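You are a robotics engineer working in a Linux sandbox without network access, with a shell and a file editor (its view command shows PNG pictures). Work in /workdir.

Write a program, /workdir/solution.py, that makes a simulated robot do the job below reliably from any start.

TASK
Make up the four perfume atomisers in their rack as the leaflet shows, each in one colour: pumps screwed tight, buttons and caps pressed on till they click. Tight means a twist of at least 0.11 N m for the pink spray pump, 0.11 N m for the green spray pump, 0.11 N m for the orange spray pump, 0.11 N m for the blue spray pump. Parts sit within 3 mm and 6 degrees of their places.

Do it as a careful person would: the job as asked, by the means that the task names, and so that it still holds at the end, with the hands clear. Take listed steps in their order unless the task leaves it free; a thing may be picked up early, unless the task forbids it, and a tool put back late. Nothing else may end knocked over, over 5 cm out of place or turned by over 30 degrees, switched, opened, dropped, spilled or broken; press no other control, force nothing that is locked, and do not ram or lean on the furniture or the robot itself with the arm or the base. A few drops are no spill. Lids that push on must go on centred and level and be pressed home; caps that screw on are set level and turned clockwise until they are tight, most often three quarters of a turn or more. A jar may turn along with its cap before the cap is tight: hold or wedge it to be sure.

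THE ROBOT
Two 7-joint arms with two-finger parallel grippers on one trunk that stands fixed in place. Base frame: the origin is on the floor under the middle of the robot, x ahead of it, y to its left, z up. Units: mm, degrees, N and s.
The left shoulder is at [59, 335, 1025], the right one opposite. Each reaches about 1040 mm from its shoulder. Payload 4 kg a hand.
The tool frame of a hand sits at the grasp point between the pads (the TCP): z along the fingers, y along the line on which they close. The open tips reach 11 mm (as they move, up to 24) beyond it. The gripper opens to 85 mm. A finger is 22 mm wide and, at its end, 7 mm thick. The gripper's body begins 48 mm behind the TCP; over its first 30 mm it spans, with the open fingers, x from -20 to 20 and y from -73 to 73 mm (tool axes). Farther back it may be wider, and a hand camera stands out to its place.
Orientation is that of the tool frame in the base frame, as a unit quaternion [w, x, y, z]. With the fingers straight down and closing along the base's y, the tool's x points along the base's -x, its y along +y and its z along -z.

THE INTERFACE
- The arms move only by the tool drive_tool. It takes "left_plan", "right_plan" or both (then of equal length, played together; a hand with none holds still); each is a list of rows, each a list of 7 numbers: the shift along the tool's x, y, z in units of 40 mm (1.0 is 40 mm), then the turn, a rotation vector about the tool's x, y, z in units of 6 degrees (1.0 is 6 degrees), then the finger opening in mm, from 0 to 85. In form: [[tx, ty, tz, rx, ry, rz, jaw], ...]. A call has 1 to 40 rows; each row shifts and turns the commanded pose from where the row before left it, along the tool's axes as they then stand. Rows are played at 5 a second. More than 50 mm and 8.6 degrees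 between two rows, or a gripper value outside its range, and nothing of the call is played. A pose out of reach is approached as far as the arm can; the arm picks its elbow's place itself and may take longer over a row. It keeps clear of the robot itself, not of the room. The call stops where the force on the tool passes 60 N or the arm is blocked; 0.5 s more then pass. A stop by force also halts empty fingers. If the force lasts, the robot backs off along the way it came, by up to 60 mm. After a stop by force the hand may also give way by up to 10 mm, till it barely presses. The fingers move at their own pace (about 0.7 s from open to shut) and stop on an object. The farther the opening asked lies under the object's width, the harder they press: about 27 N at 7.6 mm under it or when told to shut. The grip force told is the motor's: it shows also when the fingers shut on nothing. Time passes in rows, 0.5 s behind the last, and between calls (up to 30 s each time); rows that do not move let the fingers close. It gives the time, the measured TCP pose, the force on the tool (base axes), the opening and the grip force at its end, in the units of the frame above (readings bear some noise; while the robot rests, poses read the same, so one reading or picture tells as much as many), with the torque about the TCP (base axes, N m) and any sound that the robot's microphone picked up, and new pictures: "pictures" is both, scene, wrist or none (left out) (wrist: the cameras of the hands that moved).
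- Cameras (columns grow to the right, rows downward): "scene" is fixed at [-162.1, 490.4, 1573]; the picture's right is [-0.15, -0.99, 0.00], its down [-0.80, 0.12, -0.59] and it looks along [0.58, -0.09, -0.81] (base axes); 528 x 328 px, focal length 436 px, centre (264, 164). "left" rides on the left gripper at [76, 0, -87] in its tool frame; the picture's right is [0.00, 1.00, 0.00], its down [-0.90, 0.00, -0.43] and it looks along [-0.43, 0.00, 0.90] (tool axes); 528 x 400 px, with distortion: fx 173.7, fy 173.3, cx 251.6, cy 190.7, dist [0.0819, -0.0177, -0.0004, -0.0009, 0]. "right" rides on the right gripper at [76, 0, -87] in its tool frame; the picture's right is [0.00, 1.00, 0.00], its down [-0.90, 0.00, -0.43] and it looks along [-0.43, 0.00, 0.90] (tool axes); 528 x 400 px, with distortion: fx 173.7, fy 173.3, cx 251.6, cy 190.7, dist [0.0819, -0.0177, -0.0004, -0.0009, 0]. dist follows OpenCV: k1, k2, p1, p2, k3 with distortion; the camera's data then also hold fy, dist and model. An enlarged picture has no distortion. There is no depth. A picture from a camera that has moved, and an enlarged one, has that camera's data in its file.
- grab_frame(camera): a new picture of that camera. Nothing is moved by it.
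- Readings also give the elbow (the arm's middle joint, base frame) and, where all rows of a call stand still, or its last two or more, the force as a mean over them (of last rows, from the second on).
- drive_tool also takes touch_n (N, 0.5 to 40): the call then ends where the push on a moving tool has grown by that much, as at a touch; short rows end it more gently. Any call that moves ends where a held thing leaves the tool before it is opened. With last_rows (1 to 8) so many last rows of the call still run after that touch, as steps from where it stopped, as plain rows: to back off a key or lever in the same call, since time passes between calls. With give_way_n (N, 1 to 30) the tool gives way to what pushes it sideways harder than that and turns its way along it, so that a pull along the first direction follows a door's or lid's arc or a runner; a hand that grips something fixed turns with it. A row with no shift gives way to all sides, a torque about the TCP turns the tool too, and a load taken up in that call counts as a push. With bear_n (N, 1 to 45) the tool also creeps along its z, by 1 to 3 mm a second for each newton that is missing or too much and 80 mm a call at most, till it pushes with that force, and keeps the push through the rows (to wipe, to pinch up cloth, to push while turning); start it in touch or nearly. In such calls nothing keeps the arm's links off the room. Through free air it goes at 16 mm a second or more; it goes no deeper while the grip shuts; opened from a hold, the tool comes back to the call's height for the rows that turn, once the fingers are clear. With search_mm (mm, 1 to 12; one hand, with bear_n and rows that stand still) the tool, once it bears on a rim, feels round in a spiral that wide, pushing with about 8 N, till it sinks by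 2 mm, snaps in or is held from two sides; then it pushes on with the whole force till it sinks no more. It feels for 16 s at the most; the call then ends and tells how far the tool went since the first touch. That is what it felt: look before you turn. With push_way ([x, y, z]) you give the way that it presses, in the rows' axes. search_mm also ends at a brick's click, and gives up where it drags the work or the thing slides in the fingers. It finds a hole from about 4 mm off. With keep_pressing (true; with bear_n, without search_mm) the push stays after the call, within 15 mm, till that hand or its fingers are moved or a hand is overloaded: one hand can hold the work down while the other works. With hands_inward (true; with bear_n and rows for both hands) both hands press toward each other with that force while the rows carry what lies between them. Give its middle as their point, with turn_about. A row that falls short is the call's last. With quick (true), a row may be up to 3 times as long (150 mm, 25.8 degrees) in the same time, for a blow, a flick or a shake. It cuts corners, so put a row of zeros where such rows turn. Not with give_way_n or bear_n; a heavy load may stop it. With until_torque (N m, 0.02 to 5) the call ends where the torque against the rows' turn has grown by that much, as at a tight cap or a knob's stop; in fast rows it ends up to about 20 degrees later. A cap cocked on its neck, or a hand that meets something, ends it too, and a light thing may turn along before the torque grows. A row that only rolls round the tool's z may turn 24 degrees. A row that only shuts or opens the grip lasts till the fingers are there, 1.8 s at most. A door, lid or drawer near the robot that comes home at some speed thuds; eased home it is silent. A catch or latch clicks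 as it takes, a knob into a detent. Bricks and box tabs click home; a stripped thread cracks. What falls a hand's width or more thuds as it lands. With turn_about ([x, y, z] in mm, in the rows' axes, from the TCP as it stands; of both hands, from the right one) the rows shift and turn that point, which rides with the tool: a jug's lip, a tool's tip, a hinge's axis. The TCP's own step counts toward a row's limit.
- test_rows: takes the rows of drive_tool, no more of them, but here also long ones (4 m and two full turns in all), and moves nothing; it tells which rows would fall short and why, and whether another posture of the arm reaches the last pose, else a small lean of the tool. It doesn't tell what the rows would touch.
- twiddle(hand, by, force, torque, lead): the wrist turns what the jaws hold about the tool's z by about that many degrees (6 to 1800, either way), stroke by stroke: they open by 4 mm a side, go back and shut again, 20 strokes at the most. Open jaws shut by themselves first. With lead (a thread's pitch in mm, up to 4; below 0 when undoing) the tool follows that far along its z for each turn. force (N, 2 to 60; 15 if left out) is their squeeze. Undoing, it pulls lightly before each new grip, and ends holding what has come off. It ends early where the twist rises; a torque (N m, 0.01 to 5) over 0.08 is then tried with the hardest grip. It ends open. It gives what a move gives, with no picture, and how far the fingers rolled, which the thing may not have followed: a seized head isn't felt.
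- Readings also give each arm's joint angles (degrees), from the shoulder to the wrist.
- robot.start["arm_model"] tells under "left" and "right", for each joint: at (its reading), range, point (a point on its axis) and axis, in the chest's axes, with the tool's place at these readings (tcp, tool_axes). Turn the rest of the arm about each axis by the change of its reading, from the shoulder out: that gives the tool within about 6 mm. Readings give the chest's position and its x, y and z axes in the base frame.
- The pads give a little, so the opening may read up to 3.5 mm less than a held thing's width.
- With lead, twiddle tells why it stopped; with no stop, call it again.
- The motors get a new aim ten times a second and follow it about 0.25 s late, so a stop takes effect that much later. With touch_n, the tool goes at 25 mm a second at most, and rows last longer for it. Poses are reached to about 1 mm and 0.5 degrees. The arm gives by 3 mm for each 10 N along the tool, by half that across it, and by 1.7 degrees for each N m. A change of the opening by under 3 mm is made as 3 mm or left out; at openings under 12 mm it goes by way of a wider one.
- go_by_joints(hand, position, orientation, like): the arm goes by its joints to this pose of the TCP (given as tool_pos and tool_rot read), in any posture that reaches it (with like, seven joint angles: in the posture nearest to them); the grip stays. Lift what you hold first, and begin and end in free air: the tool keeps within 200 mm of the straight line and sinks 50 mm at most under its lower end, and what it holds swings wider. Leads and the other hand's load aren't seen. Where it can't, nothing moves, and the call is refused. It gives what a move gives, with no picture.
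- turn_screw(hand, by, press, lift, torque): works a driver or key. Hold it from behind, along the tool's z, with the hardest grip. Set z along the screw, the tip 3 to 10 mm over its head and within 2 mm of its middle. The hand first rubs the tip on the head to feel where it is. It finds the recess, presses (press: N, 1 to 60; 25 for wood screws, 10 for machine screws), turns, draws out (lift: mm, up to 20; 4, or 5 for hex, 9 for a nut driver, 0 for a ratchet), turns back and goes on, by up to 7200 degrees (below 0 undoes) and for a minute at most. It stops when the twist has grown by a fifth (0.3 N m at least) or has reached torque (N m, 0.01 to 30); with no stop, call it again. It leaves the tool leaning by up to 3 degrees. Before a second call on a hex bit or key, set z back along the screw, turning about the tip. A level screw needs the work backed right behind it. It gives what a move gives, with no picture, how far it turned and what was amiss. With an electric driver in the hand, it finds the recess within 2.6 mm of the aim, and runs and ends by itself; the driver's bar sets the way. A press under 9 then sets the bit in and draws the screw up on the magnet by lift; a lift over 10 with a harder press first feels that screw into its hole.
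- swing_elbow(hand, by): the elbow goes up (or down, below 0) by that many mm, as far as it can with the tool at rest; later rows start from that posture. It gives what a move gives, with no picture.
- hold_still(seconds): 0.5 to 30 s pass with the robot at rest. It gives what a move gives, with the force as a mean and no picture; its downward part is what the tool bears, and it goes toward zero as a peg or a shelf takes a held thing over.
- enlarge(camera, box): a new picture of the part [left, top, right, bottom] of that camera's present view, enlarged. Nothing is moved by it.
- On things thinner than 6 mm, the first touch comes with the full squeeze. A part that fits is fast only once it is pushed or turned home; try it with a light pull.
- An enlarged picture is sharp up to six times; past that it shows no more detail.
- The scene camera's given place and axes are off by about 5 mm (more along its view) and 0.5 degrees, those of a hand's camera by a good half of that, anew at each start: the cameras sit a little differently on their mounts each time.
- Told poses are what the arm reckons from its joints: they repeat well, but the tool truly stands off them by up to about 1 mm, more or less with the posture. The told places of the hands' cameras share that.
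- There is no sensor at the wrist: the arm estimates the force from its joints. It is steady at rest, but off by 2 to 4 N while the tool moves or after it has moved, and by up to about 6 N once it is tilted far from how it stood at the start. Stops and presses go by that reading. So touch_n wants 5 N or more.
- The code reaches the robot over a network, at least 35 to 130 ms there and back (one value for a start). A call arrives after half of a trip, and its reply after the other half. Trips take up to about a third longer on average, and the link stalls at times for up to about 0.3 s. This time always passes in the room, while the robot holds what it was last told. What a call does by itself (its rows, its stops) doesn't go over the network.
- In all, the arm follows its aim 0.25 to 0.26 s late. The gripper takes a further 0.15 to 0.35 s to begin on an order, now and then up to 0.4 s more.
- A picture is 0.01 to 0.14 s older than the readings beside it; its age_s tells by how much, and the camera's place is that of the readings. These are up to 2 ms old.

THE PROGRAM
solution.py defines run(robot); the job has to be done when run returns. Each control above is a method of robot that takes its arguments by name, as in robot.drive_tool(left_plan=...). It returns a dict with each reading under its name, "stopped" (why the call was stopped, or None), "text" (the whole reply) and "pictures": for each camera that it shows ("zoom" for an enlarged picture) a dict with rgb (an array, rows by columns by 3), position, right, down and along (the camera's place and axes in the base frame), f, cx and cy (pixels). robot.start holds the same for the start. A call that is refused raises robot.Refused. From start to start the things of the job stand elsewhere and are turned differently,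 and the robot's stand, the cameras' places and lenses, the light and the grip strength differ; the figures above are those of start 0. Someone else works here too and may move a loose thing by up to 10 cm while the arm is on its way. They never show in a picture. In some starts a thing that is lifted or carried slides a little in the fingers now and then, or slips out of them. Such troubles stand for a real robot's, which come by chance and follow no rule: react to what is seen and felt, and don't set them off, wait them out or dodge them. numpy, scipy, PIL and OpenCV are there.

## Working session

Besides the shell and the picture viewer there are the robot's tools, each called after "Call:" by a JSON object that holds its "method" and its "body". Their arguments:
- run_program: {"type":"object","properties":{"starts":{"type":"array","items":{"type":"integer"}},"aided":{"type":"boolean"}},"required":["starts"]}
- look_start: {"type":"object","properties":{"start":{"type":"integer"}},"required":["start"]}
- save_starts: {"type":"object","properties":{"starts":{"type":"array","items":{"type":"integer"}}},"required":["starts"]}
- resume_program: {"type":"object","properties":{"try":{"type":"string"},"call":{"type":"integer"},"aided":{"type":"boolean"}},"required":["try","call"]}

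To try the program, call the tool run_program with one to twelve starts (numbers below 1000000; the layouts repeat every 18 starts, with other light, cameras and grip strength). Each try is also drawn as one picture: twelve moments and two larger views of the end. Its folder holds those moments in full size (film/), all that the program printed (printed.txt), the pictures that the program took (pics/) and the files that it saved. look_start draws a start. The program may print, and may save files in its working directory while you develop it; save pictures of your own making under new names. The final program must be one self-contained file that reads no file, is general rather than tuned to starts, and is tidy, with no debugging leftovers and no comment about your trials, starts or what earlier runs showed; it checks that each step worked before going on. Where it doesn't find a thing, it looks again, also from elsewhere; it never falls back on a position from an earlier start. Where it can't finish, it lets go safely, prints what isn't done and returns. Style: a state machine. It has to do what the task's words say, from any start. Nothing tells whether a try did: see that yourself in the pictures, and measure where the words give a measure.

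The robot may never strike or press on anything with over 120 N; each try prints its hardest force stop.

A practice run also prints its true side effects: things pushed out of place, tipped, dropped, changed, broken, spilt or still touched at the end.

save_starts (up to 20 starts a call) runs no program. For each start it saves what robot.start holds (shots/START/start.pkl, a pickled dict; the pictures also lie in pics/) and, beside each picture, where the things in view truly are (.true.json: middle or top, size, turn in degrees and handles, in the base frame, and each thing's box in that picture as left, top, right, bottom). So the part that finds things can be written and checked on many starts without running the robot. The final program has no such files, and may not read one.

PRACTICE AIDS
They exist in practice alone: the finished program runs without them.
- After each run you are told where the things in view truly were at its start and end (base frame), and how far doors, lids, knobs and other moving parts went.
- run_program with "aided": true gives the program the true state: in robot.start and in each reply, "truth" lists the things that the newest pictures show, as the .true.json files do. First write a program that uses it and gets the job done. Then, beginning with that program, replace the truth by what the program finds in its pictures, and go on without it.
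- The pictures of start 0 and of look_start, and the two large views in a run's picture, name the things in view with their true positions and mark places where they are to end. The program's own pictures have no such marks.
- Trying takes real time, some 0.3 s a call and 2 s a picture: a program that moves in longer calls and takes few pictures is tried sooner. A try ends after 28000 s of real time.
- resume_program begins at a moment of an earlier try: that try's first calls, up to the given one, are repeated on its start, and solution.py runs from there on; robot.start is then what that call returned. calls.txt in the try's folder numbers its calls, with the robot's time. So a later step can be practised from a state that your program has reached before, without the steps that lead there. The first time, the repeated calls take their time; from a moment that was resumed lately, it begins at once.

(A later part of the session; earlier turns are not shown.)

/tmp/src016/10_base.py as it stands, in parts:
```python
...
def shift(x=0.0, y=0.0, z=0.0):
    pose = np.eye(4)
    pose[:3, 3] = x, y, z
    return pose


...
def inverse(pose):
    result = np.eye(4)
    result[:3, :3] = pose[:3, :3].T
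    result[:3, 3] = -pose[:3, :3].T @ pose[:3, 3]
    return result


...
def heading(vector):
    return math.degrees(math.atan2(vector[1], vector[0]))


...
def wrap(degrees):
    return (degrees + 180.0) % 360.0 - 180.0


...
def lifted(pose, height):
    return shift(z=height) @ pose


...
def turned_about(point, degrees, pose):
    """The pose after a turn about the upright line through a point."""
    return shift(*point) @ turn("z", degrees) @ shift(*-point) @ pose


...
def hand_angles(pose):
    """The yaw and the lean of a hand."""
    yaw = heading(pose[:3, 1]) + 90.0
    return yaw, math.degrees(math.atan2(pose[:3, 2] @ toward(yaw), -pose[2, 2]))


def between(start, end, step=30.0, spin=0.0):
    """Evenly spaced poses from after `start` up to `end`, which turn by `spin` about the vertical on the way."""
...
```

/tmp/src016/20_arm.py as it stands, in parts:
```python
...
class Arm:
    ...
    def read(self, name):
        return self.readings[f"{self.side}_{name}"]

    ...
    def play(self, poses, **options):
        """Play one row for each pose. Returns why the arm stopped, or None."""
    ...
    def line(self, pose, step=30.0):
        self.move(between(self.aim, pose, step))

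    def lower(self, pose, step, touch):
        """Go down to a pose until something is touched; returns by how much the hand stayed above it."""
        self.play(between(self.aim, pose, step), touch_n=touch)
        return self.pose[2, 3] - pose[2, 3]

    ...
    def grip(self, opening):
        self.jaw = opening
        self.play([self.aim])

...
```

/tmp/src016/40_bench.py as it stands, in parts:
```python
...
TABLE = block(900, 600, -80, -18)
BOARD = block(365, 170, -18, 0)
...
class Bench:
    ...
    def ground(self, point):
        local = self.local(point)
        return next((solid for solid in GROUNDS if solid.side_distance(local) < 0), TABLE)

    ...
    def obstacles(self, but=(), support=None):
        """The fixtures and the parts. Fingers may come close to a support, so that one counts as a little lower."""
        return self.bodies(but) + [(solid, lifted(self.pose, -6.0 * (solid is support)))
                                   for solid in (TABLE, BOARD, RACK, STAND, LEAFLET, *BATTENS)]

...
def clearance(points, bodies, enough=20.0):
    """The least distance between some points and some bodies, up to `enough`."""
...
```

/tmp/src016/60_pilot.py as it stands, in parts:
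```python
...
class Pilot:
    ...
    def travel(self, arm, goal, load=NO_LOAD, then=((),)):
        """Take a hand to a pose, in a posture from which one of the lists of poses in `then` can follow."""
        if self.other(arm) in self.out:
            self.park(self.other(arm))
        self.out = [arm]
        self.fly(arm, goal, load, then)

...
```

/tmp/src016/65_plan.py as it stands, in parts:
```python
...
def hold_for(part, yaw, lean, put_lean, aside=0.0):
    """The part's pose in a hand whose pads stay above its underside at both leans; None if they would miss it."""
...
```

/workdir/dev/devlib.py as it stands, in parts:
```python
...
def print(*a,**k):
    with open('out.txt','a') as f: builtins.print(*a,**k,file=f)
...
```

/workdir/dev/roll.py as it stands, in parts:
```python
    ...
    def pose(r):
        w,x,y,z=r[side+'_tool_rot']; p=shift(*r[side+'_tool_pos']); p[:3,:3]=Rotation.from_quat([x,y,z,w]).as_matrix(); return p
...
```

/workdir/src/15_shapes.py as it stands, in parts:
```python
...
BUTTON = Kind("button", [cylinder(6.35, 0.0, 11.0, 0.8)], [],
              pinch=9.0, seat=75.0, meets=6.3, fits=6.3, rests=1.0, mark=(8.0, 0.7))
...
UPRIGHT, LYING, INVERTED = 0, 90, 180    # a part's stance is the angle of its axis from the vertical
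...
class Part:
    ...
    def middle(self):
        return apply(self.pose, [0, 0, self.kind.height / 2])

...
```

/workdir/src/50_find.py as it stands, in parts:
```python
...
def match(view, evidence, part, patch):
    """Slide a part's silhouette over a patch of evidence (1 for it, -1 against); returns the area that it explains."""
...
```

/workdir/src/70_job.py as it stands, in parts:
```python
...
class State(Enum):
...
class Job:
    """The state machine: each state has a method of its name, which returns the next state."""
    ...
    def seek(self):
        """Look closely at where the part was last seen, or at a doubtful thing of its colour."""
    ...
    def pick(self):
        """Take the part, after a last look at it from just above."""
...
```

```bash
cd /workdir; cat src/60_pilot.py src/65_plan.py
```

```text
# ---------------------------------------------------------------- moving through free air

PARK_HEIGHT = 1000.0
NO_LOAD = np.zeros((0, 3))


class Pilot:
    """Takes one hand at a time through free air, clear of the bench and of the joints' limits."""

    def __init__(self, arms, bench):
        self.arms, self.bench = arms, bench
        self.out = list(arms)    # the arms that are not parked

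    def other(self, arm):
        return next(other for other in self.arms if other is not arm)

    def parked(self, arm, yaw=None):
        """The pose at which a hand is out of the other one's way and has room to turn."""
        direction = 0.6 * heading(self.bench.pose[:3, 1]) + math.copysign(14.0, arm.chain.shoulder[1])
        point = (arm.chain.shoulder + 430.0 * toward(direction)) * [1, 1, 0] + PARK_HEIGHT * UP
        return hand_pose(point, direction if yaw is None else yaw, 5.0)

    def slack(self, arm, *poses):
        """How far these poses lie within an arm's reach and off the other, parked hand."""
        spot = self.parked(self.other(arm))[:3, 3]
        return min(min(arm.chain.slack(pose), apart(arm.chain.wrist(pose), spot) - 220.0) for pose in poses)

    def arm_for(self, point):
        """The arm that is better placed for a point; the one at work has a head start."""
        return min(self.arms, key=lambda arm: max(apart(arm.chain.shoulder, point), 680.0) - 40.0 * (arm in self.out))

    def routes(self, start, end, shape, but=()):
        """Ways up, across and down between two poses, for a shape in the tool frame; the shorter turn comes first."""
        obstacles = self.bench.obstacles(but)
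        vials_about = sum(part.kind is VIAL for part in self.bench.fitted) < len(POCKETS)
        floor = self.bench.height(BOARD) + (VIAL.height if vials_about else CAP.height) + 10.0
        spin = wrap(hand_angles(end)[0] - hand_angles(start)[0])
        for way in [spin] + [spin - math.copysign(360.0, spin)] * int(abs(spin) > 30.0):
            for z in np.arange(min(start[2, 3], end[2, 3]), PARK_HEIGHT + 80.0, 12.0):
                first, last = (at_height(pose, max(z, pose[2, 3])) for pose in (start, end))
                across = [first] + between(first, last, 32.0, way)
                points = np.vstack([apply(pose, shape) for pose in across])
                if points[:, 2].min() > floor and clearance(points, obstacles) > 14.0:
                    yield between(start, first, 20.0) + across + [last] + between(last, end, 20.0)
                    break

    def approaches(self, arm, goal, shape):
        """Ways to a pose: straight on, or else by a new posture at the parking place (given first, or None)."""
        for route in self.routes(arm.aim, goal, shape):
            yield None, route
        turned = self.parked(arm, hand_angles(goal)[0])
        for route in itertools.islice(self.routes(turned, goal, shape), 1):
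            for joints in arm.chain.postures(turned):
                yield joints, route

    def travel(self, arm, goal, load=NO_LOAD, then=((),)):
        """Take a hand to a pose, in a posture from which one of the lists of poses in `then` can follow."""
        if self.other(arm) in self.out:
            self.park(self.other(arm))
        self.out = [arm]
        self.fly(arm, goal, load, then)

    def best_way(self, arm, goal, shape, then):
        """The margin to the joints' limits, the new posture if any, and the route of a good way to a pose."""
        best = 0.0, None, None
        for (joints, route), sequel in ((way, sequel) for way in self.approaches(arm, goal, shape) for sequel in then):
            margin = arm.chain.follow(arm.joints if joints is None else joints, route + list(sequel))[1]
            if margin > best[0] + 1.0:
                best = margin, joints, route
            if margin > 9.0:
                break
        return best

    def fly(self, arm, goal, load=NO_LOAD, then=((),)):
        openings = {round(opening) for opening in np.linspace(arm.gap, arm.jaw, 3)}    # the fingers move on the way
        shape = np.vstack([*map(hand_cloud, openings), load])
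        _, joints, route = self.best_way(arm, goal, shape, then)
        if route is None:
            raise Setback(f"the {arm.side} arm has no way to {goal[:3, 3].round()}")
        if joints is not None:
            self.withdraw(arm, shape)
            arm.swing(self.parked(arm, hand_angles(goal)[0]), joints)
        arm.move(route)

    def withdraw(self, arm, shape):
        """Take a hand to its parking place, turned whichever way is easiest."""
        ends = self.parked(arm), self.parked(arm, hand_angles(arm.aim)[0])
        routes = [route for end in ends for route in self.routes(arm.aim, end, shape)]
        if not routes:
            raise Setback(f"the {arm.side} arm has no way back")
        stopped = arm.play(max(routes, key=lambda route: min(arm.chain.follow(arm.joints, route)[1], 9.0) - 0.1 * len(route)))
        if stopped:
            raise Setback(f"the {arm.side} arm was stopped: {stopped}")

    def park(self, arm):
        self.fly(arm, self.parked(arm))
        self.out = [other for other in self.out if other is not arm]

    def vantage(self, arm, points, offset):
        """A hand pose whose camera sees points from this offset, or from somewhat farther; None if there is none."""
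        middle = np.mean(points, axis=0)
        radial, now = heading(middle - arm.chain.shoulder), hand_angles(arm.aim)[0]
        attitudes = sorted(itertools.product(radial + np.arange(-120, 121, 20), (-15, 0, 10, 20, 30, 42)),
                           key=lambda pair: abs(pair[0] - radial) + 0.8 * abs(wrap(pair[0] - now)) + abs(pair[1] - 18))
        obstacles, shape = self.bench.obstacles(), hand_cloud(OPEN)
        for extra, (yaw, lean) in itertools.product((0, 25, 50, 90), attitudes):
            pose = hand_pose([0, 0, 0], yaw, lean)
            pose = shift(*(middle + offset + extra * unit(offset) - (pose @ CAMERA)[:3, 3])) @ pose
            if (self.slack(arm, pose) > 20.0 and all(map(in_sight, apply(inverse(pose), points)))
                    and clearance(apply(pose, shape), obstacles) > 16.0):
                return pose
        return None

    def look_from(self, points, offset):
        """Bring a camera to about this offset from some points; returns its arm, or None if neither gets there."""
        first = self.arm_for(np.mean(points, axis=0))
        for arm in (first, self.other(first)):
            pose = self.vantage(arm, points, np.asarray(offset, float))
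            if pose is not None:
                arm.jaw = OPEN
                self.travel(arm, pose)
                return arm
        return None

    def over_plain_board(self, arm):
        """Hand poses at which the camera sees the finger tips against the front of the board, the handiest first."""
        yaw = heading(self.bench.pose[:3, 1])
        poses = [hand_pose(apply(self.bench.pose, [x, -60, 125]), yaw, 22.0) for x in range(-240, 241, 60)]
        return sorted((pose for pose in poses if self.slack(arm, pose) > 20.0),
                      key=lambda pose: apart(pose[:3, 3], arm.chain.shoulder))


def in_sight(point):
    """Whether a point in the tool frame shows in the hand's picture, well off the open fingers."""
    x, y, depth = apply(inverse(CAMERA), point)
    line = CAMERA[:3, 3] + np.arange(60.0, 170.0, 8.0)[:, None] * unit(point - CAMERA[:3, 3])
    return (abs(x) < 0.95 * depth and -0.8 * depth < y < 0.35 * depth
            and np.linalg.norm(line[:, None] - hand_cloud(OPEN), axis=2).min() > 20.0)


# ---------------------------------------------------------------- choosing grasps

LEANS = (-10, 0, 10, 20, 30, 40)
FLIPS = ((-35, 55), (-30, 60), (-15, 60), (55, -35), (50, -40), (60, -15))    # the leans at picking and at putting
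STEP_BACK = 45.0    # how far a hand stands back so that its camera sees past what it holds


@dataclass(eq=False)
class Transfer:
    """One trip of a part in a hand."""

    arm: Arm
    part: Part
    held: np.ndarray         # the part's pose in the tool frame
    put_lean: float
    width: float             # of the part between the pads
    opening: float
    cost: float
    goal: np.ndarray = None  # where the part is put
    final: bool = False      # whether that is in the rack

    @property
    def pick(self):
        return self.part.pose @ inverse(self.held)

    @property
    def put(self):
        return self.goal @ inverse(self.held)

    @property
    def hover(self):
        """The hand's pose before the pick, with its finger tips just over the part."""
        tips = apply(self.pick, np.vstack(pad_clouds(self.opening)))[:, 2].min()
        return lifted(self.pick, apply(self.part.pose, self.part.kind.cloud)[:, 2].max() + 8.0 - tips)

    @property
    def load(self):
        return apply(self.held, self.part.kind.cloud[::3])

    @property
    def outcome(self):
        """The part's pose when the hand stands at the origin, ready to put it."""
        return hand_pose([0, 0, 0], 0, self.put_lean) @ self.held


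def by_its_ends(part, yaw):
    return abs(part.pose[:3, 2] @ toward(yaw + 90.0)) > 0.7


def width_of(part, yaw):
    return part.kind.height if by_its_ends(part, yaw) else 2 * part.kind.radius


def hold_for(part, yaw, lean, put_lean, aside=0.0):
    """The part's pose in a hand whose pads stay above its underside at both leans; None if they would miss it."""
    kind, body, width = part.kind, part.kind.coloured[0], width_of(part, yaw)
    if by_its_ends(part, yaw):
        point = part.middle
        contact = point + np.arange(1.0 - kind.radius, kind.radius - 0.5, 0.5)[:, None] * toward(yaw)
    else:
        point = apply(part.pose, [0, 0, kind.height - kind.pinch if part.stance == INVERTED else kind.pinch])
        contact = apply(part.pose, np.arange(body.bottom + 1.0, body.top - 0.5, 0.5)[:, None] * UP)
    held = inverse(hand_pose(point + aside * toward(yaw), yaw, lean) @ shift(z=-PINCH)) @ part.pose
    for tilt in (lean, put_lean):
        hand = hand_pose([0, 0, 0], 0, tilt)
        lack = apply(hand @ held, body.cloud)[:, 2].min() + 1.5 - apply(hand, pad_clouds(width)[0])[:, 2].min()
        held = inverse(hand) @ lifted(hand @ held, -max(lack, 0.0))
    x, _, z = apply(held @ inverse(part.pose), contact).T
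    covered = PAD.side_distance(np.column_stack([x, z + PAD.half_y - tip_reach(width)])) < -0.5
    return held if 0.5 * covered.sum() >= 4.5 else None


def attitudes_for(part):
    """Yaws and pairs of leans with which a part is carried as it is, or brought a quarter turn nearer to upright."""
    level = [(lean, lean) for lean in LEANS]
    if part.stance == LYING:
        top = heading(part.pose[:3, 2])
        yaws = top + np.arange(0, 360, 90 if part.kind in (BUTTON, CAP) else 180)
        return ([(top + 180 * (put_lean < lean), lean, put_lean) for lean, put_lean in FLIPS]
                + [(yaw, *pair) for yaw in yaws for pair in level])
    yaws = heading(part.pose[:3, 0]) + np.arange(0, 360, 90 if part.kind is VIAL else 15)
    return [(yaw, *pair) for yaw in yaws for pair in level + list(FLIPS) * (part.stance == INVERTED)]


def stood_back(pose, height):
    return shift(*(height * UP - STEP_BACK * toward(hand_angles(pose)[0]))) @ pose


class Planner:
    """Chooses how to take a part: into the rack if a hand can, or else to a handier place on the board."""

    def __init__(self, pilot, bench):
        self.pilot, self.bench = pilot, bench

    def plan(self, part, room):
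        """The best trip for a part, with about this much room round the fingers where that can be had."""
        grasps = list(self.grasps(part, room))
        for options in (self.into_rack, self.onto_board):
            tried = Counter()
            for transfer in sorted(options(grasps), key=lambda transfer: transfer.cost):
                if tried[id(transfer.held)] < 3 and tried.total() < 30 and self.can_put(transfer):
                    tried[id(transfer.held)] += 1
                    shape, carries = hand_cloud(transfer.opening), self.carries(transfer)
                    if self.pilot.best_way(transfer.arm, transfer.hover, shape, carries)[0] > 5.0:
                        return transfer
        raise Setback("no hand can take it")

    def carries(self, transfer):
        """The ways from the hover before the pick to the put."""
        shape = np.vstack([hand_cloud(transfer.opening), transfer.load])
        return [between(transfer.hover, transfer.pick) + route
                for route in self.pilot.routes(transfer.pick, transfer.put, shape, [transfer.part])]

    def strain(self, arm, *poses):
        """A cost for poses that lie near the end of an arm's reach or need a wrist turned far; None beyond it."""
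        slack = self.pilot.slack(arm, *poses)
        offset = abs(wrap(hand_angles(poses[0])[0] - heading(arm.chain.wrist(poses[0]) - arm.chain.shoulder)))
        return None if slack < 8.0 else 0.5 * max(40.0 - slack, 0.0) + 0.03 * offset + 0.4 * max(offset - 140.0, 0.0)

    def grasps(self, part, room):
        obstacles = self.bench.obstacles([part], self.bench.ground(part.middle))
        rise = max(self.bench.height(BOARD) + 85.0 - apply(part.pose, part.kind.cloud)[:, 2].min(), 40.0)
        for yaw, lean, put_lean in attitudes_for(part):
            pinch = hand_pose(part.middle, yaw, lean) @ shift(z=-PINCH)
            if max(arm.chain.slack(pinch) for arm in self.pilot.arms) < 0.0:
                continue
            cost, held, opening = self.fingering(part, (yaw, lean, put_lean), obstacles, room)
            if held is None:
                continue
            if lean == put_lean:
                cost += 0.4 * abs(lean - 13) + 15 * (lean > 30) + 100 * (part.stance != UPRIGHT)
            else:
                cost += 90 - abs(put_lean - lean)
            pick = part.pose @ inverse(held)
            for arm in self.pilot.arms:
                strain = self.strain(arm, pick, lifted(pick, rise))
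                if strain is not None:
                    yield Transfer(arm, part, held, put_lean, width_of(part, yaw), opening,
                                   cost + strain + 4 * (arm not in self.pilot.out))

    @staticmethod
    def fingering(part, attitude, obstacles, room):
        """The cost, hold and opening with which the fingers best get round a part; the hold is None if they can't."""
        best = math.inf, None, None
        for aside in (0, 5, -5, 8, -8):
            held = hold_for(part, *attitude, aside) if best[0] > 2 * abs(aside) else None
            for play in () if held is None else (16, 9):
                opening = round(width_of(part, attitude[0])) + play
                free = clearance(apply(part.pose @ inverse(held), hand_cloud(opening)), obstacles)
                cost = 2 * abs(aside) + 16 - play + 6.0 * max(room - free, 0.0)
                if free > 1.0 and cost < best[0]:
                    best = cost, held, opening
                if free > room:
                    break
        return best

    def put_as(self, grasp, goal, final, extra=0.0):
        """A list with the transfer of a grasp to a goal, or an empty one if that is out of reach."""
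        put = goal @ inverse(grasp.held)
        above = stood_back(put, grasp.part.kind.overhead + 10.0) if final else lifted(put, 85.0)
        strain = self.strain(grasp.arm, put, above, lifted(put, 60.0))
        return [] if strain is None else [replace(grasp, goal=goal, final=final, cost=grasp.cost + strain + extra)]

    def into_rack(self, grasps):
        for grasp in grasps:
            part = grasp.part
            seat = self.bench.pocket(part.colour) @ shift(z=part.kind.seat)
            if part.kind is PUMP or part.stance == UPRIGHT and not part.kind.mark:
                if angle_between(grasp.outcome[:3, 2], UP) < 3.0:
                    radial = heading(seat[:3, 3] - grasp.arm.chain.shoulder)
                    for yaw in radial + np.arange(-60, 61, 20):
                        goal = shift(*seat[:3, 3]) @ turn("z", yaw + heading(grasp.outcome[:3, 0]))
                        yield from self.put_as(grasp, goal, True)
            elif part.stance == UPRIGHT and part.faced:
                yield from self.put_as(grasp, seat, True)

    def free_spots(self, part):
        """Places on the board, with room all round, from which the part's trip into the rack is easy."""
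        pocket = self.bench.pocket(part.colour)[:3, 3]
        finisher = min(self.pilot.arms, key=lambda arm: apart(arm.chain.shoulder, pocket))
        obstacles = self.bench.obstacles([part], BOARD)
        spots = []
        for point in apply(self.bench.pose, grid((-325, 325), (-130, 110), (0, 0), 22.0)):
            room = clearance(point + np.array([[0, 0, 8.0]]), [body for body in obstacles if body[0] not in (BOARD, TABLE)], 70.0)
            if room > 35.0:
                reach = apart(finisher.chain.shoulder, point)
                spots.append((0.15 * max(reach - 560.0, 420.0 - reach, 0.0) + 0.01 * apart(point, pocket) + 70.0 - room, point))
        chosen = []
        for cost, point in sorted(spots, key=lambda spot: spot[0]):
            if len(chosen) < 10 and all(apart(point, other) > 60.0 for _, other in chosen):
                chosen.append((cost, point))
        return chosen

    def onto_board(self, grasps):
        if not grasps or grasps[0].part.kind is PUMP:
            return
        part = grasps[0].part
        grasps = sorted(grasps, key=lambda grasp: grasp.cost)
        grasps = grasps[:24] + grasps[24::8]
        for (spot_cost, point), grasp in itertools.product(self.free_spots(part), grasps):
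            radial = heading(point - grasp.arm.chain.shoulder)
            if part.stance == UPRIGHT and part.faced:
                front = heading(self.bench.pose[:3, 0]) - heading(grasp.outcome[:3, 0])
                yaws = [(front + offset, 0.15 * abs(offset)) for offset in range(-120, 121, 30)]
            elif abs(grasp.outcome[2, 2]) < 0.5:
                radial -= heading(grasp.outcome[:3, 2])
                yaws = [(radial + side * offset, 0.2 * abs(offset - 90)) for offset in (60, 90, 120) for side in (1, -1)]
            else:
                hides_front = part.stance == UPRIGHT and bool(part.kind.mark)    # then it has to show other sides
                yaws = [(yaw, 0.5 * hides_front * max(90.0 - abs(wrap(yaw - hand_angles(grasp.pick)[0])), 0.0))
                        for yaw in radial + np.arange(-135, 136, 45)]
            for yaw, yaw_cost in yaws:
                yield from self.put_as(grasp, set_on(part.kind, turn("z", yaw) @ grasp.outcome, point), False, spot_cost + yaw_cost)

    def can_put(self, transfer):
        part, chain = transfer.part, transfer.arm.chain
        obstacles = self.bench.obstacles([part] + self.bench.atomiser(part.colour) * transfer.final, BOARD)
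        return (clearance(apply(transfer.put, hand_cloud(transfer.opening)), obstacles) > 3.0
                and chain.postures(transfer.pick) and chain.postures(transfer.put))

    def wrench(self, colour):
        """The arm, its pose in the middle of a stroke, and the stroke with which to screw a pump."""
        seat = self.bench.pocket(colour) @ shift(z=PUMP.seat)
        obstacles = self.bench.obstacles(self.bench.atomiser(colour))
        options = []
        for arm, lean, offset, stroke in itertools.product(self.pilot.arms, (6, 12, 20, 30), (0, -20, 20), (90, 60)):
            yaw = heading(seat[:3, 3] - arm.chain.shoulder) + offset
            middle = seat @ inverse(hold_for(Part(colour, PUMP, seat), yaw, lean, lean))
            poses = [turned_about(seat[:3, 3], angle, middle) for angle in np.linspace(-stroke / 2, stroke / 2, 7)]
            strain = self.strain(arm, middle, lifted(middle, 70.0), *poses)
            if strain is not None and clearance(np.vstack([apply(pose, hand_cloud(35)) for pose in poses]), obstacles) > 3.0:
                options.append((strain + 0.4 * abs(lean - 10) + 90 - stroke + 4 * (arm not in self.pilot.out), arm, middle, stroke))
        if not options:
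            raise Setback(f"no hand can turn the {colour} pump")
        return min(options, key=lambda option: option[0])[1:]


def set_on(kind, pose, point):
    """A part's pose, shifted so that its middle is over a point and its underside at that point's height."""
    middle = apply(pose, [0, 0, kind.height / 2])
    return shift(*(point - [middle[0], middle[1], apply(pose, kind.coloured[0].cloud)[:, 2].min()])) @ pose
```

```bash
cd /workdir; cat dev/roll.py; cat dev/yaw.py; cat dev/full.py; cat dev/build.sh; ls runs | tail -30
```

```text
def run(robot):
    side='left'
    def pose(r):
        w,x,y,z=r[side+'_tool_rot']; p=shift(*r[side+'_tool_pos']); p[:3,:3]=Rotation.from_quat([x,y,z,w]).as_matrix(); return p
    def show(tagg,r):
        t=robot.grab_frame(camera=side)
        T={x['name']:x for x in t.get('truth',[])}.get('pink spray button')
        builtins.print(tagg,pose(r)[:3,3],'yaw %.1f'%hand_angles(pose(r))[0],r[side+'_ft_force'],r[side+'_finger_gap'],T and (T['centre'],T['yaw'],T['tilt']))
    r=robot.start; show('start',r); aim=pose(r)
    def go(p,jaw,**o):
        nonlocal aim
        rows=[]
        for q in p:
            s=inverse(aim)@q; m=np.r_[s[:3,3],rotation_vector(s)]
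            rows.append([*(m/ROW_UNITS).tolist(),jaw]); aim=q
        return robot.drive_tool(**{side+'_plan':rows},**o)
    base=aim
    show('grip',go([aim],0.0))
    show('lift',go(between(aim,lifted(aim,20),8),0.0))
    show('down',go(between(aim,base,8),0.0))
    show('open',go([aim],29.0))
    for dy,dz in ((0,0),(2,0),(-2,0),(0,0),(2,1),(-2,1),(2,-1),(-2,-1),(3,0),(-3,0)):
        go([lifted(base,dz)@shift(y=dy)],29.0)
        show(f'grip dy{dy} dz{dz}',go([aim],0.0))
        show('open',go([aim],29.0))
    show('grip',go([aim],0.0))
    show('lift',go(between(aim,lifted(aim,80),20),0.0))
    for a in (87,-87,87,-87):
        show('turn',go(between(aim,turned_about(aim[:3,3],a,aim),30,a),0.0))
import re,sys,glob
for d in sorted(glob.glob(sys.argv[1])):
    L=open(d+'/out.txt').read().splitlines()
    board=[l for l in L if l.startswith('   board')][-1]
    by=float(re.search(r'\] (\S+) \[',board).group(1))
    print(d,'board %.1f'%by)
    st=None; out={}
    for l in L:
        m=re.match(r'== (\w+) (\w+) (\w+) t=',l)
        if m: st=m.groups()
        if not st: continue
        o=out.setdefault(st[1],[])
        if st[2]=='button':
            if l.startswith('   ->') and st[0] in('face',):
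                m=re.search(r'st(\S+) yaw(\S+) .*faced=(\w+) TRUE \(.*\], (\S+), (\S+)\)',l)
                if m: o.append('face[st%s %s%s/%s]'%(m[1],m[2],'F' if m[3]=='True' else '',m[4]))
            if '[check_hold' in l:
                m=re.search(r'TRUE \(.*\], (\S+), (\S+)\)',l); o.append('%s:hold %s/t%s'%(st[0][:3],m[1],m[2]))
            if '[feed' in l:
                m=re.findall(r'\], (\S+), (\S+)\)',l); o.append('fed %s'%m[-1][0])
            if l.startswith('   ->') and st[0]=='check':
                m=re.search(r'TRUE \(.*\], (\S+), (\S+)\)',l); o.append('CHECK %s'%m[1])
    for c,o in out.items(): print('   ',c,' '.join(o))

TN={'vial':'perfume vial','pump':'spray pump','button':'spray button','cap':'atomiser cap'}
KNOWN={}; T0=time.time()
_c2=Arm.call
def _c3(self,control,**a):
    r=_c2(self,control,**a)
    for t in r.get('truth') or []: KNOWN[t['name']]=t
    return r
Arm.call=_c3
def tr(colour,kind):
    t=KNOWN.get(f'{colour} {TN[kind.name]}')
    return None if t is None else (t['centre'],t['yaw'],t['tilt'])
def desc(p):
    if p is None: return 'None'
    return f"{p} mid{p.middle} st{p.stance} yaw{heading(p.pose[:3,0]):.0f} top{heading(p.pose[:3,2]):.0f} sc{p.score:.2f} d{p.detail:.1f} faced={p.faced} TRUE {tr(p.colour,p.kind)}"
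def wrap_state(name):
    f=getattr(Job,name)
    def g(self):
        if name!='choose':
            tag(f"{name}_{self.step.colour}_{self.step.kind.name}")
            print(f"== {name} {self.step.colour} {self.step.kind.name} t={self.arms[0].readings.get('t')} wall={time.time()-T0:.0f}")
        r=f(self)
        if name in('seek','face','check'): print('   ->',desc(self.part))
        if name=='survey':
            for p in self.bench.loose: print('     ',desc(p))
        if name=='measure_rack':
            print('   board',self.bench.pose[:3,3],heading(self.bench.pose[:3,0]),self.bench.colours)
        if name=='check':
            dump()
            if DEV.get('until') and DEV['until'](self): raise KeyboardInterrupt
        return r
    setattr(Job,name,g)
for s in State: wrap_state(s.name.lower())
import inspect
def spy(name,fmt,owner=None,only=None):
    f=globals()[name] if owner is None else getattr(owner,name)
    def g(*a,**k):
        t0=time.process_time(); r=f(*a,**k)
        caller=inspect.stack(0)[1].function
        if only is None or only(caller): print(f"    [{name}<{caller}]",fmt(r,*a,**k),f"cpu{time.process_time()-t0:.1f}" if time.process_time()-t0>0.5 else '')
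        return r
    if owner is None: globals()[name]=g
    else: setattr(owner,name,g)
def dpose(a,b):
    return f"d{a[:3,3]-b[:3,3]} r{rotation_vector(a@inverse(b))}"
spy('fit',lambda r,v,s,p,*a,**k:f"sup {r[1]:.2f} {dpose(r[0],p)}",only=lambda c:c not in('settle','locate','<genexpr>'))
spy('settle',lambda r,v,p,*a,**k:f"sup {r:.2f} {desc(p)}",only=lambda c:c!='explain')
spy('slide_onto_edges',lambda r,v,s,p,*a,**k:dpose(r,p),only=lambda c:c!='locate')
spy('colour_share',lambda r,*a:f"{r:.2f}",only=lambda c:c!='take_in')
spy('camera_offset',lambda r,v:f"{r}")
spy('take_in',lambda r,*a:'')
spy('find_mark',lambda r,v,p,t:f"{r} of {t if len(t)<5 else len(t)} str {np.array([label_strength(v,p.pose@turn('z',a)) for a in t]) if p.kind is VIAL else max([nozzle_strength(v,p.colour,p.pose@turn('z',a)) for a in t],default=0)}")
spy('fit_nozzle',lambda r,v,p,a:f'{a:.1f} -> {r}')
spy('locate_stack',lambda r,v,ps,b:f"sup {r[1]:.2f} n{len(ps)} top{ps[-1].pose[2,3]:.1f} {dpose(r[0]@ps[0].pose,ps[0].pose)}")
spy('fault_seen',lambda r,*a:f"{r}",Job)
spy('feed',lambda r,j,*a:f"{r} TRUE {[tr(j.step.colour,k) for k in KINDS[:KINDS.index(j.step.kind)+1]][-2:]}",Job)
spy('seen_in_hand',lambda r,v,k,h:f"change {(r-h)[:3,3]} rot{rotation_vector(r@inverse(h))} mid{apply(v.tool@r,[0,0,k.height/2])}")
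spy('plan',lambda t,*a:f"{t.arm.side} pick{np.round(hand_angles(t.pick))} put{np.round(hand_angles(t.put))} final={t.final} open{t.opening} cost{t.cost:.0f} goal{t.goal[:3,3]} held{t.held[:3,3]}",Planner)
spy('wrench',lambda t,*a:f"{t[0].side} {np.round(hand_angles(t[1]))} stroke {t[2]}",Planner)
spy('sight_pocket',lambda r,j,*a:f"d{r[:3,3]}",Job)
spy('check_hold',lambda r,j:f"held{j.transfer.held[:3,3]} TRUE {tr(j.step.colour,j.step.kind)}",Job)
def run(robot):
    for t in robot.start.get('truth') or []: KNOWN[t['name']]=t
    try: Job(robot).run()
    except KeyboardInterrupt: pass
    except Exception: print(traceback.format_exc()); builtins.print(traceback.format_exc())
    dump()
    builtins.print(''.join(l for l in open('out.txt') if re.match(r'[a-zA-Z]',l)))
import re
_rec=Job.recover
def _guard(self):
    DEV['rec']=DEV.get('rec',0)+1
    if DEV['rec']>12 or self.arms[0].readings.get('t',0)>2300: raise KeyboardInterrupt
    return _rec(self)
Job.recover=_guard
#!/bin/bash
cd /workdir; if [ -n "$1" ]; then cat src/*.py dev/devlib.py "$@" > solution.py; else cat src/*.py > solution.py; fi; python3 -m py_compile solution.py
013_start16
013_start2
014_start8
014_start9
015_start0
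015_start1
015_start2
015_start3
016_start10
016_start11
016_start12
016_start17
016_start4
016_start6
016_start7
016_start8
017_start17
018_start18
018_start19
018_start20
018_start21
018_start23
018_start27
018_start29
018_start31
018_start32
018_start33
018_start34
018_start35
019_start27
```

```bash
cd /workdir; python3 dev/yaw.py 'runs/01[68]_*' | grep -i button | cut -c1-200 | head -110
```

```text
(no output)
```

```bash
cd /workdir; cat > dev/btnyaw.py <<'E'
import re,sys,glob
rows=[]
for pat in sys.argv[1:]:
  for d in sorted(glob.glob(pat)):
    L=open(d+'/out.txt').read().splitlines()
    st=None; est=true=None; pick=None
    for l in L:
        m=re.match(r'== (\w+) (\w+) (\w+) t=',l)
        if m: st=m.groups()
        if not st or st[2]!='button': continue
        if l.startswith('   ->') and st[0]=='face':
            m=re.search(r'st(\S+) yaw(\S+) .*faced=(\w+) TRUE \(.*\], (\S+), (\S+)\)',l)
            est=true=None
            if m and m[1]=='0': est,true=float(m[2]),float(m[4])
        if '[plan<' in l:
            m=re.search(r'pick\[\s*(\S+)\s+(\S+?)\s*\] put\[\s*(\S+)\s+(\S+?)\s*\]',l); pick=[float(x) for x in m.groups()]
        if '[check_hold' in l and true is not None and pick:
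            m=re.search(r'TRUE \(.*\], (\S+), (\S+)\)',l)
            w=lambda a:(a+180)%360-180
            rel0=w(true-pick[0]); rel1=w(float(m[1])-pick[2])
            rows.append((rel0%90,rel0,w(rel1-rel0),pick[1],d[5:],st[1])); true=None
for r in sorted(rows): print('%3.0f %5.0f  ch %4.0f lean %3.0f %s %s'%r)
E
python3 dev/btnyaw.py 'runs/01[568]_*'
```

```text
Traceback (most recent call last):
  File "/workdir/dev/btnyaw.py", line 20, in <module>
    rel0=w(true-pick[0]); rel1=w(float(m[1])-pick[2])
                                       ~^^^
TypeError: 'NoneType' object is not subscriptable
```

```bash
cd /workdir; grep -n "plan<\|check_hold<" runs/018_start18/out.txt | sed -n '17,24p' | cut -c1-220; grep -n "check_hold" runs/015_start0/out.txt | head -2 | cut -c1-200
```

```text
766:    [plan<pick] left pick[192.  10.] put[ 0. 10.] final=True open29 cost6 goal[444.54 579.41 842.54] held[-1.9  0.  26.8] 
780:    [check_hold<insert] held[-0.93 -0.16 27.01] TRUE ([400.0, 579.0, 884.0], -45.0, 0) 
825:    [plan<pick] left pick[225.   0.] put[45. -0.] final=True open29 cost26 goal[489.89 534.25 842.54] held[-5.    0.   25.98] cpu3.1
839:    [check_hold<insert] held[-4.48  0.22 25.76] TRUE ([459.0, 503.0, 885.0], 158.0, 0) 
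890:    [plan<pick] left pick[129.  10.] put[15. 10.] final=True open29 cost4 goal[535.24 489.09 842.54] held[-1.9 -0.  26.8] 
904:    [check_hold<insert] held[-0.94  0.58 26.61] TRUE ([493.0, 477.0, 885.0], -45.0, 0) 
963:    [plan<pick] left pick[60. 10.] put[15. 10.] final=True open29 cost2 goal[580.58 443.92 842.54] held[-1.9 -0.  26.8] 
977:    [check_hold<insert] held[-1.36  0.21 27.54] TRUE ([537.0, 432.0, 885.0], -49.0, 0) 
92:    [check_hold<insert] held[-6.88  0.52 55.38] ax[ 0.17  0.   -0.98] seen[-6.79 -0.26 55.52] 
151:    [check_hold<insert] held[-6.84  0.19 55.59] ax[ 0.17  0.   -0.99] seen[-7.35  0.49 57.22] 
```

```bash
cd /workdir; python3 dev/btnyaw.py 'runs/01[68]_*' | awk '{printf "%s/%s:%s(l%s)  ", $1,$2,$4,$6; if (NR%6==0) print ""}'
```

```text
0/-180:0(l10)  0/-180:0(l10)  0/-90:0(l10)  0/-90:0(l10)  0/-90:0(l10)  0/-90:0(l20)  
0/0:0(l10)  0/0:0(l10)  0/0:0(l20)  1/1:0(l30)  3/3:0(l10)  6/6:0(l20)  
13/-167:0(l10)  14/-76:0(l10)  15/-165:-8(l10)  15/-165:0(l10)  15/-165:0(l10)  15/-165:0(l10)  
15/-165:0(l20)  15/-75:-1(l20)  15/-75:0(l10)  16/-74:-1(l10)  16/106:-1(l10)  18/-72:1(l10)  
21/111:0(l20)  23/113:0(l0)  25/115:0(l10)  28/28:1(l10)  29/-61:-1(l20)  29/29:1(l10)  
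30/-150:0(l20)  30/-60:-4(l10)  30/-60:-3(l10)  30/-60:-1(l20)  30/-60:-1(l20)  30/-60:0(l20)  
30/-60:0(l20)  30/-60:0(l30)  30/-60:1(l10)  30/-60:1(l10)  31/-59:-1(l10)  31/-59:-1(l30)  
33/123:0(l20)  43/-137:-1(l10)  44/-136:-1(l20)  44/-136:1(l10)  44/-46:1(l20)  45/-135:0(l-0)  
45/-45:0(l10)  45/-45:0(l30)  45/-45:1(l10)  45/-45:1(l20)  45/45:0(l0)  46/-134:-1(l10)  
46/-134:0(l10)  46/-44:1(l20)  59/-121:-1(l10)  59/-121:1(l10)  59/-121:1(l10)  59/-121:1(l10)  
59/149:1(l10)  60/-120:0(l20)  60/-120:0(l20)  60/-120:3(l20)  60/60:1(l10)  61/-29:-1(l20)  
61/151:-1(l20)  62/-118:0(l10)  62/-118:0(l10)  63/-117:0(l10)  63/-27:0(l20)  72/-108:0(l10)  
72/-108:1(l20)  73/-17:0(l30)  74/-106:0(l10)  74/-106:0(l20)  74/-106:1(l20)  75/-105:0(l10)  
75/-105:0(l20)  75/-15:1(l10)  75/-15:1(l20)  76/-104:-1(l10)  76/-104:0(l10)  76/-104:1(l20)  
76/76:-1(l10)  77/-103:0(l20)  88/88:-1(l20)  89/-91:0(l10)  89/-91:0(l10)  89/-91:1(l20)  
89/-1:-1(l10)  89/-1:0(l10)  
```

```bash
cd /workdir; cut -c1-170 runs/019_start27/printed.txt | grep -v "^open" | head -30; cat runs/019_start27/calls.txt | tail -70 | head -5; grep -n "pick_pink_button\|== pick pink button" -A14 runs/018_start27/out.txt | cut -c1-200 | head -30
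```

```text
start [392.8 569.1 783.2] yaw 32.4 [-0.2, 1.2, 2.0] 29.1 ([395.0, 570.0, 763.0], -132.0, 0)
grip [393.  569.6 783.7] yaw 32.4 [1.8, 2.5, 5.2] 12.9 ([394.0, 570.0, 764.0], -132.0, 0)
lift [392.4 569.  802.5] yaw 32.4 [1.6, 0.6, 1.1] 12.9 ([394.0, 570.0, 782.0], -132.0, 0)
down [393.  568.7 783.9] yaw 32.5 [0.8, -1.0, 6.0] 12.9 ([394.0, 570.0, 764.0], -132.0, 0)
grip dy0 dz0 [392.4 570.  783.8] yaw 32.5 [0.8, 1.7, 5.3] 12.9 ([394.0, 571.0, 764.0], -132.0, 0)
grip dy2 dz0 [393.4 567.4 783.8] yaw 32.4 [0.8, 0.7, 5.1] 12.9 ([395.0, 568.0, 763.0], -133.0, 0)
grip dy-2 dz0 [391.8 570.8 783.8] yaw 32.5 [-0.7, 0.8, 5.8] 12.9 ([393.0, 572.0, 763.0], -134.0, 0)
grip dy0 dz0 [392.7 568.8 783.9] yaw 32.5 [-1.4, 1.0, 5.4] 12.9 ([394.0, 570.0, 764.0], -135.0, 0)
grip dy2 dz1 [393.5 567.2 783.8] yaw 32.5 [1.1, 1.0, 3.1] 12.9 ([395.0, 568.0, 764.0], -136.0, 0)
grip dy-2 dz1 [392.1 570.7 783.8] yaw 32.5 [1.7, 0.0, 3.2] 12.9 ([393.0, 571.0, 764.0], -136.0, 1)
grip dy2 dz-1 [394.3 566.4 783.8] yaw 32.3 [1.9, -0.5, 7.2] 12.9 ([395.0, 567.0, 763.0], -138.0, 0)
grip dy-2 dz-1 [391.9 571.6 784. ] yaw 32.5 [-1.0, 2.1, 6.6] 12.9 ([392.0, 572.0, 764.0], -139.0, 1)
grip dy3 dz0 [394.5 566.  784. ] yaw 32.5 [-0.2, 1.3, 6.8] 12.9 ([395.0, 567.0, 763.0], -140.0, 0)
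grip dy-3 dz0 [391.1 571.6 784. ] yaw 32.7 [2.1, 0.8, 4.6] 12.9 ([392.0, 572.0, 764.0], -140.0, 0)
grip [390.9 571.4 784. ] yaw 32.5 [2.1, 0.5, -0.4] 12.9 ([392.0, 572.0, 764.0], -140.0, 0)
lift [391.1 570.9 862.7] yaw 32.6 [0.9, 0.8, 0.4] 12.9 ([392.0, 572.0, 842.0], -140.0, 0)
turn [391.4 570.8 862.8] yaw 119.3 [0.6, -0.1, 1.3] 12.9 ([391.0, 572.0, 842.0], -55.0, 0)
turn [391.5 571.6 862.5] yaw 32.5 [1.1, -0.1, 0.9] 12.9 ([392.0, 572.0, 842.0], -142.0, 0)
turn [391.4 570.9 862.5] yaw 119.3 [1.6, 1.4, 2.1] 12.9 ([391.0, 572.0, 842.0], -55.0, 0)
turn [391.  571.2 862. ] yaw 32.3 [0.8, 0.6, 2.2] 12.9 ([392.0, 572.0, 842.0], -142.0, 0)
469 867.0 s drive_tool
470 867.0 s grab_frame
471 868.2 s drive_tool
472 868.2 s grab_frame
473 869.4 s drive_tool
732:== pick pink button t=858.2 wall=2004
733-    [plan<pick] left pick[33. 10.] put[120.  10.] final=True open29 cost4 goal[478.29 544.17 841.45] held[-1.9  0.  26.8] cpu0.9
734-  #464 drive l n11 t=863.0 p [392.8 568.2 799.7] e [ 1.18  0.28 -0.35] F [ 0.8 -0.8  1.5] T [0.19 0.38 0.18] g 29.1 0.0 q [-41  31  -6 122   8  17  -4]  
735:  #465 pic72 pick_pink_button
736-    [slide_onto_edges<found_again] d[0.05 0.2  0.  ] r[0. 0. 0.] 
737-    [settle<found_again] sup 0.67 pink button mid[394.11 569.54 761.95] st0 yaw-132 top-96 sc0.80 d4.9 faced=True TRUE ([395.0, 570.0, 763.0], -132.0, 0) 
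738-    [colour_share<found_again] 0.97 
739-  #466 drive l n1 t=864.0 p [392.7 568.4 800. ] e [0.9  0.36 0.01] F [ 0.8 -0.8  1.5] T [0.17 0.38 0.18] g 29.1 0.1 q [-41  31  -6 122   8  17  -4]  
740-  #467 drive l n5 t=865.5 p [392.9 569.4 783.4] e [1.08 1.35 0.26] F [-0.2  1.2  2. ] T [-0.28  0.12  0.18] g 29.1 0.2 q [-40  34  -5 123   9  14  -5] {'touch_n': 9.0} 
741-  #468 drive l n1 t=866.7 p [393.2 569.7 783.7] e [1.38 1.65 0.56] F [1.6 1.4 6. ] T [-0.22  0.49  0.19] g 12.9 33.6 q [-40  34  -5 123   9  14  -5]  
742-  #469 drive l n3 t=867.8 p [392.3 568.8 802.3] e [ 0.46  0.73 -0.84] F [2.5 0.1 0.9] T [-0.11  0.51 -0.13] g 12.9 33.8 q [-41  31  -6 122   8  17  -4]  
743-== insert pink button t=867.8 wall=2017
744-  #470 drive l n18 t=872.1 p [502.1 504.8 904.5] e [ 1.03  0.17 -0.49] F [-0.6 -0.6  0.9] T [ 0.04  0.01 -0.23] g 12.9 33.5 q [ -2  33  21  92  -2  59 -99]  
745-  #471 pic73 insert_pink_button
746-    [seen_in_hand<check_hold] change [-0.34  0.61 -0.06] rot[ 0.    0.   -0.03] mid[502.52 505.37 882.75] 
747-    [check_hold<insert] held[-4.4   0.61 26.9 ] TRUE ([502.0, 506.0, 884.0], -53.0, 0) 
748-  #472 pic74 insert_pink_button
749-    [locate_stack<sight_pocket] sup 0.73 n2 top816.7 d[2.69 0.77 0.  ] r[-0.   -0.   -0.07] 
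```

```bash
cd /workdir; cat > dev/facet.py <<'E'
def run(robot):
    job=Job(robot)
    state=State.FIND_RACK
    while state is not State.CHOOSE:
        state=getattr(job,state.name.lower())()
    cands=[p for p in job.bench.loose if p.kind is BUTTON and p.stance==UPRIGHT and job.bench.ground(p.middle) is BOARD]
    def room(p): return clearance(p.middle[None]+[0,0,15],[b for b in job.bench.obstacles([p]) if b[0] not in (BOARD,TABLE)],90)
    p=max(cands,key=room); builtins.print(p,room(p))
    job.step=next(s for s in job.steps if s.kind is BUTTON and s.colour==p.colour)
    job.seek(); part=job.part
    arm=job.pilot.out[0]
    yaw=heading(part.middle-arm.chain.shoulder)
    pick=part.pose@inverse(hold_for(part,yaw,10,10))
    arm.jaw=29.0
    job.pilot.travel(arm,lifted(pick,25)); 
    pick=lifted(pick,1.0)
    arm.line(pick,5)
    def true():
        t=robot.grab_frame(camera=arm.side)
        T={x['name']:x for x in t.get('truth',[])}.get(f'{part.colour} spray button')
        return T['yaw']
    axis=part.middle
    def rel(): return wrap(true()-hand_angles(arm.pose)[0])
    now=rel()
    start=DEV.get('start',0)
    for target in np.arange(start,start+DEV.get('span',96),4.0):
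        d=wrap(target-now)
        while abs(d)>0.5:
            s=float(np.clip(d,-30,30)); d-=s
            arm.grip(0.0)
            up=lifted(pick,3); tu=turned_about(axis,s,up)
            arm.play([up]+between(up,tu,30,s)+[lifted(tu,-3)]*2)
            arm.grip(29.0)
            arm.play(between(arm.aim,pick,30,-s))
        a=rel()
        for dy in (3,-3)*3+(0,):
            arm.play([pick@shift(y=dy)]); arm.grip(0.0); arm.grip(29.0)
        now=rel()
        builtins.print('target %.0f: %.1f -> %.1f  (%+.0f) F%s'%(target,a,now,wrap(now-a),arm.read('ft_force')))
E
bash dev/build.sh dev/facet.py; cat dev/devlib.py | head -60
```

```text
# ======== dev only
import builtins, pickle, time, traceback
np.set_printoptions(precision=2, suppress=True, linewidth=200)
LOG=[]; DEV={'tag':'','truth':None,'n':0}
def print(*a,**k):
    with open('out.txt','a') as f: builtins.print(*a,**k,file=f)
def tag(t): DEV['tag']=t
_call=Arm.call
def _devcall(self,control,**a):
    t0=time.time()
    r=_call(self,control,**a); DEV['n']+=1
    if r.get('truth'): DEV['truth']=r['truth']
    if control=='enlarge':
        p=dict(r['pictures']['zoom']); p.pop('rgb')
        LOG.append(dict(pic=p,n=DEV['n'],tag=DEV['tag'],side=self.side,tool=self.pose,gap=self.gap,err=self.camera_error.copy(),truth=r.get('truth'),joints=self.joints))
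        print(f"  #{DEV['n']} pic{len(LOG)} {DEV['tag']}")
    else:
        e=inverse(self.aim)@self.pose
        opt={k:v for k,v in a.items() if not k.endswith('_plan') and k not in('position','orientation','like','hand')}
        n=len(a.get(self.side+'_plan',[]))
        lines=[l for l in r['text'].splitlines() if not l.startswith(('left_','right_','chest','t:','left joints','right joints'))]
        print(f"  #{DEV['n']} {control[:5]} {self.side[0]} n{n} t={r.get('t')} p",self.pose[:3,3],'e',self.pose[:3,3]-self.aim[:3,3],'F',np.array(self.read('ft_force')),'T',np.array(self.read('ft_torque')),'g',self.gap,self.read('grasp_force'),'q',self.joints.round().astype(int),opt or '',lines or '')
    return r
Arm.call=_devcall
def dump(): pickle.dump(LOG,open('log.pkl','wb'))
def truth_of(robot):
    return {t['name']:t for t in robot.start.get('truth',[])}
def true_board(T):
    po=np.array(T['orange spray pump']['centre']); a=T['orange spray pump']['yaw']
    c=apply(shift(*po)@turn('z',a),[-178,-20,0]); l=turn('z',-a)[:3,:3]@c
    l[0]=round(l[0]/50)*50; l[1]=686+round((l[1]-686)/50)*50; l[2]=758
    return turn('z',a)@shift(*l)
```

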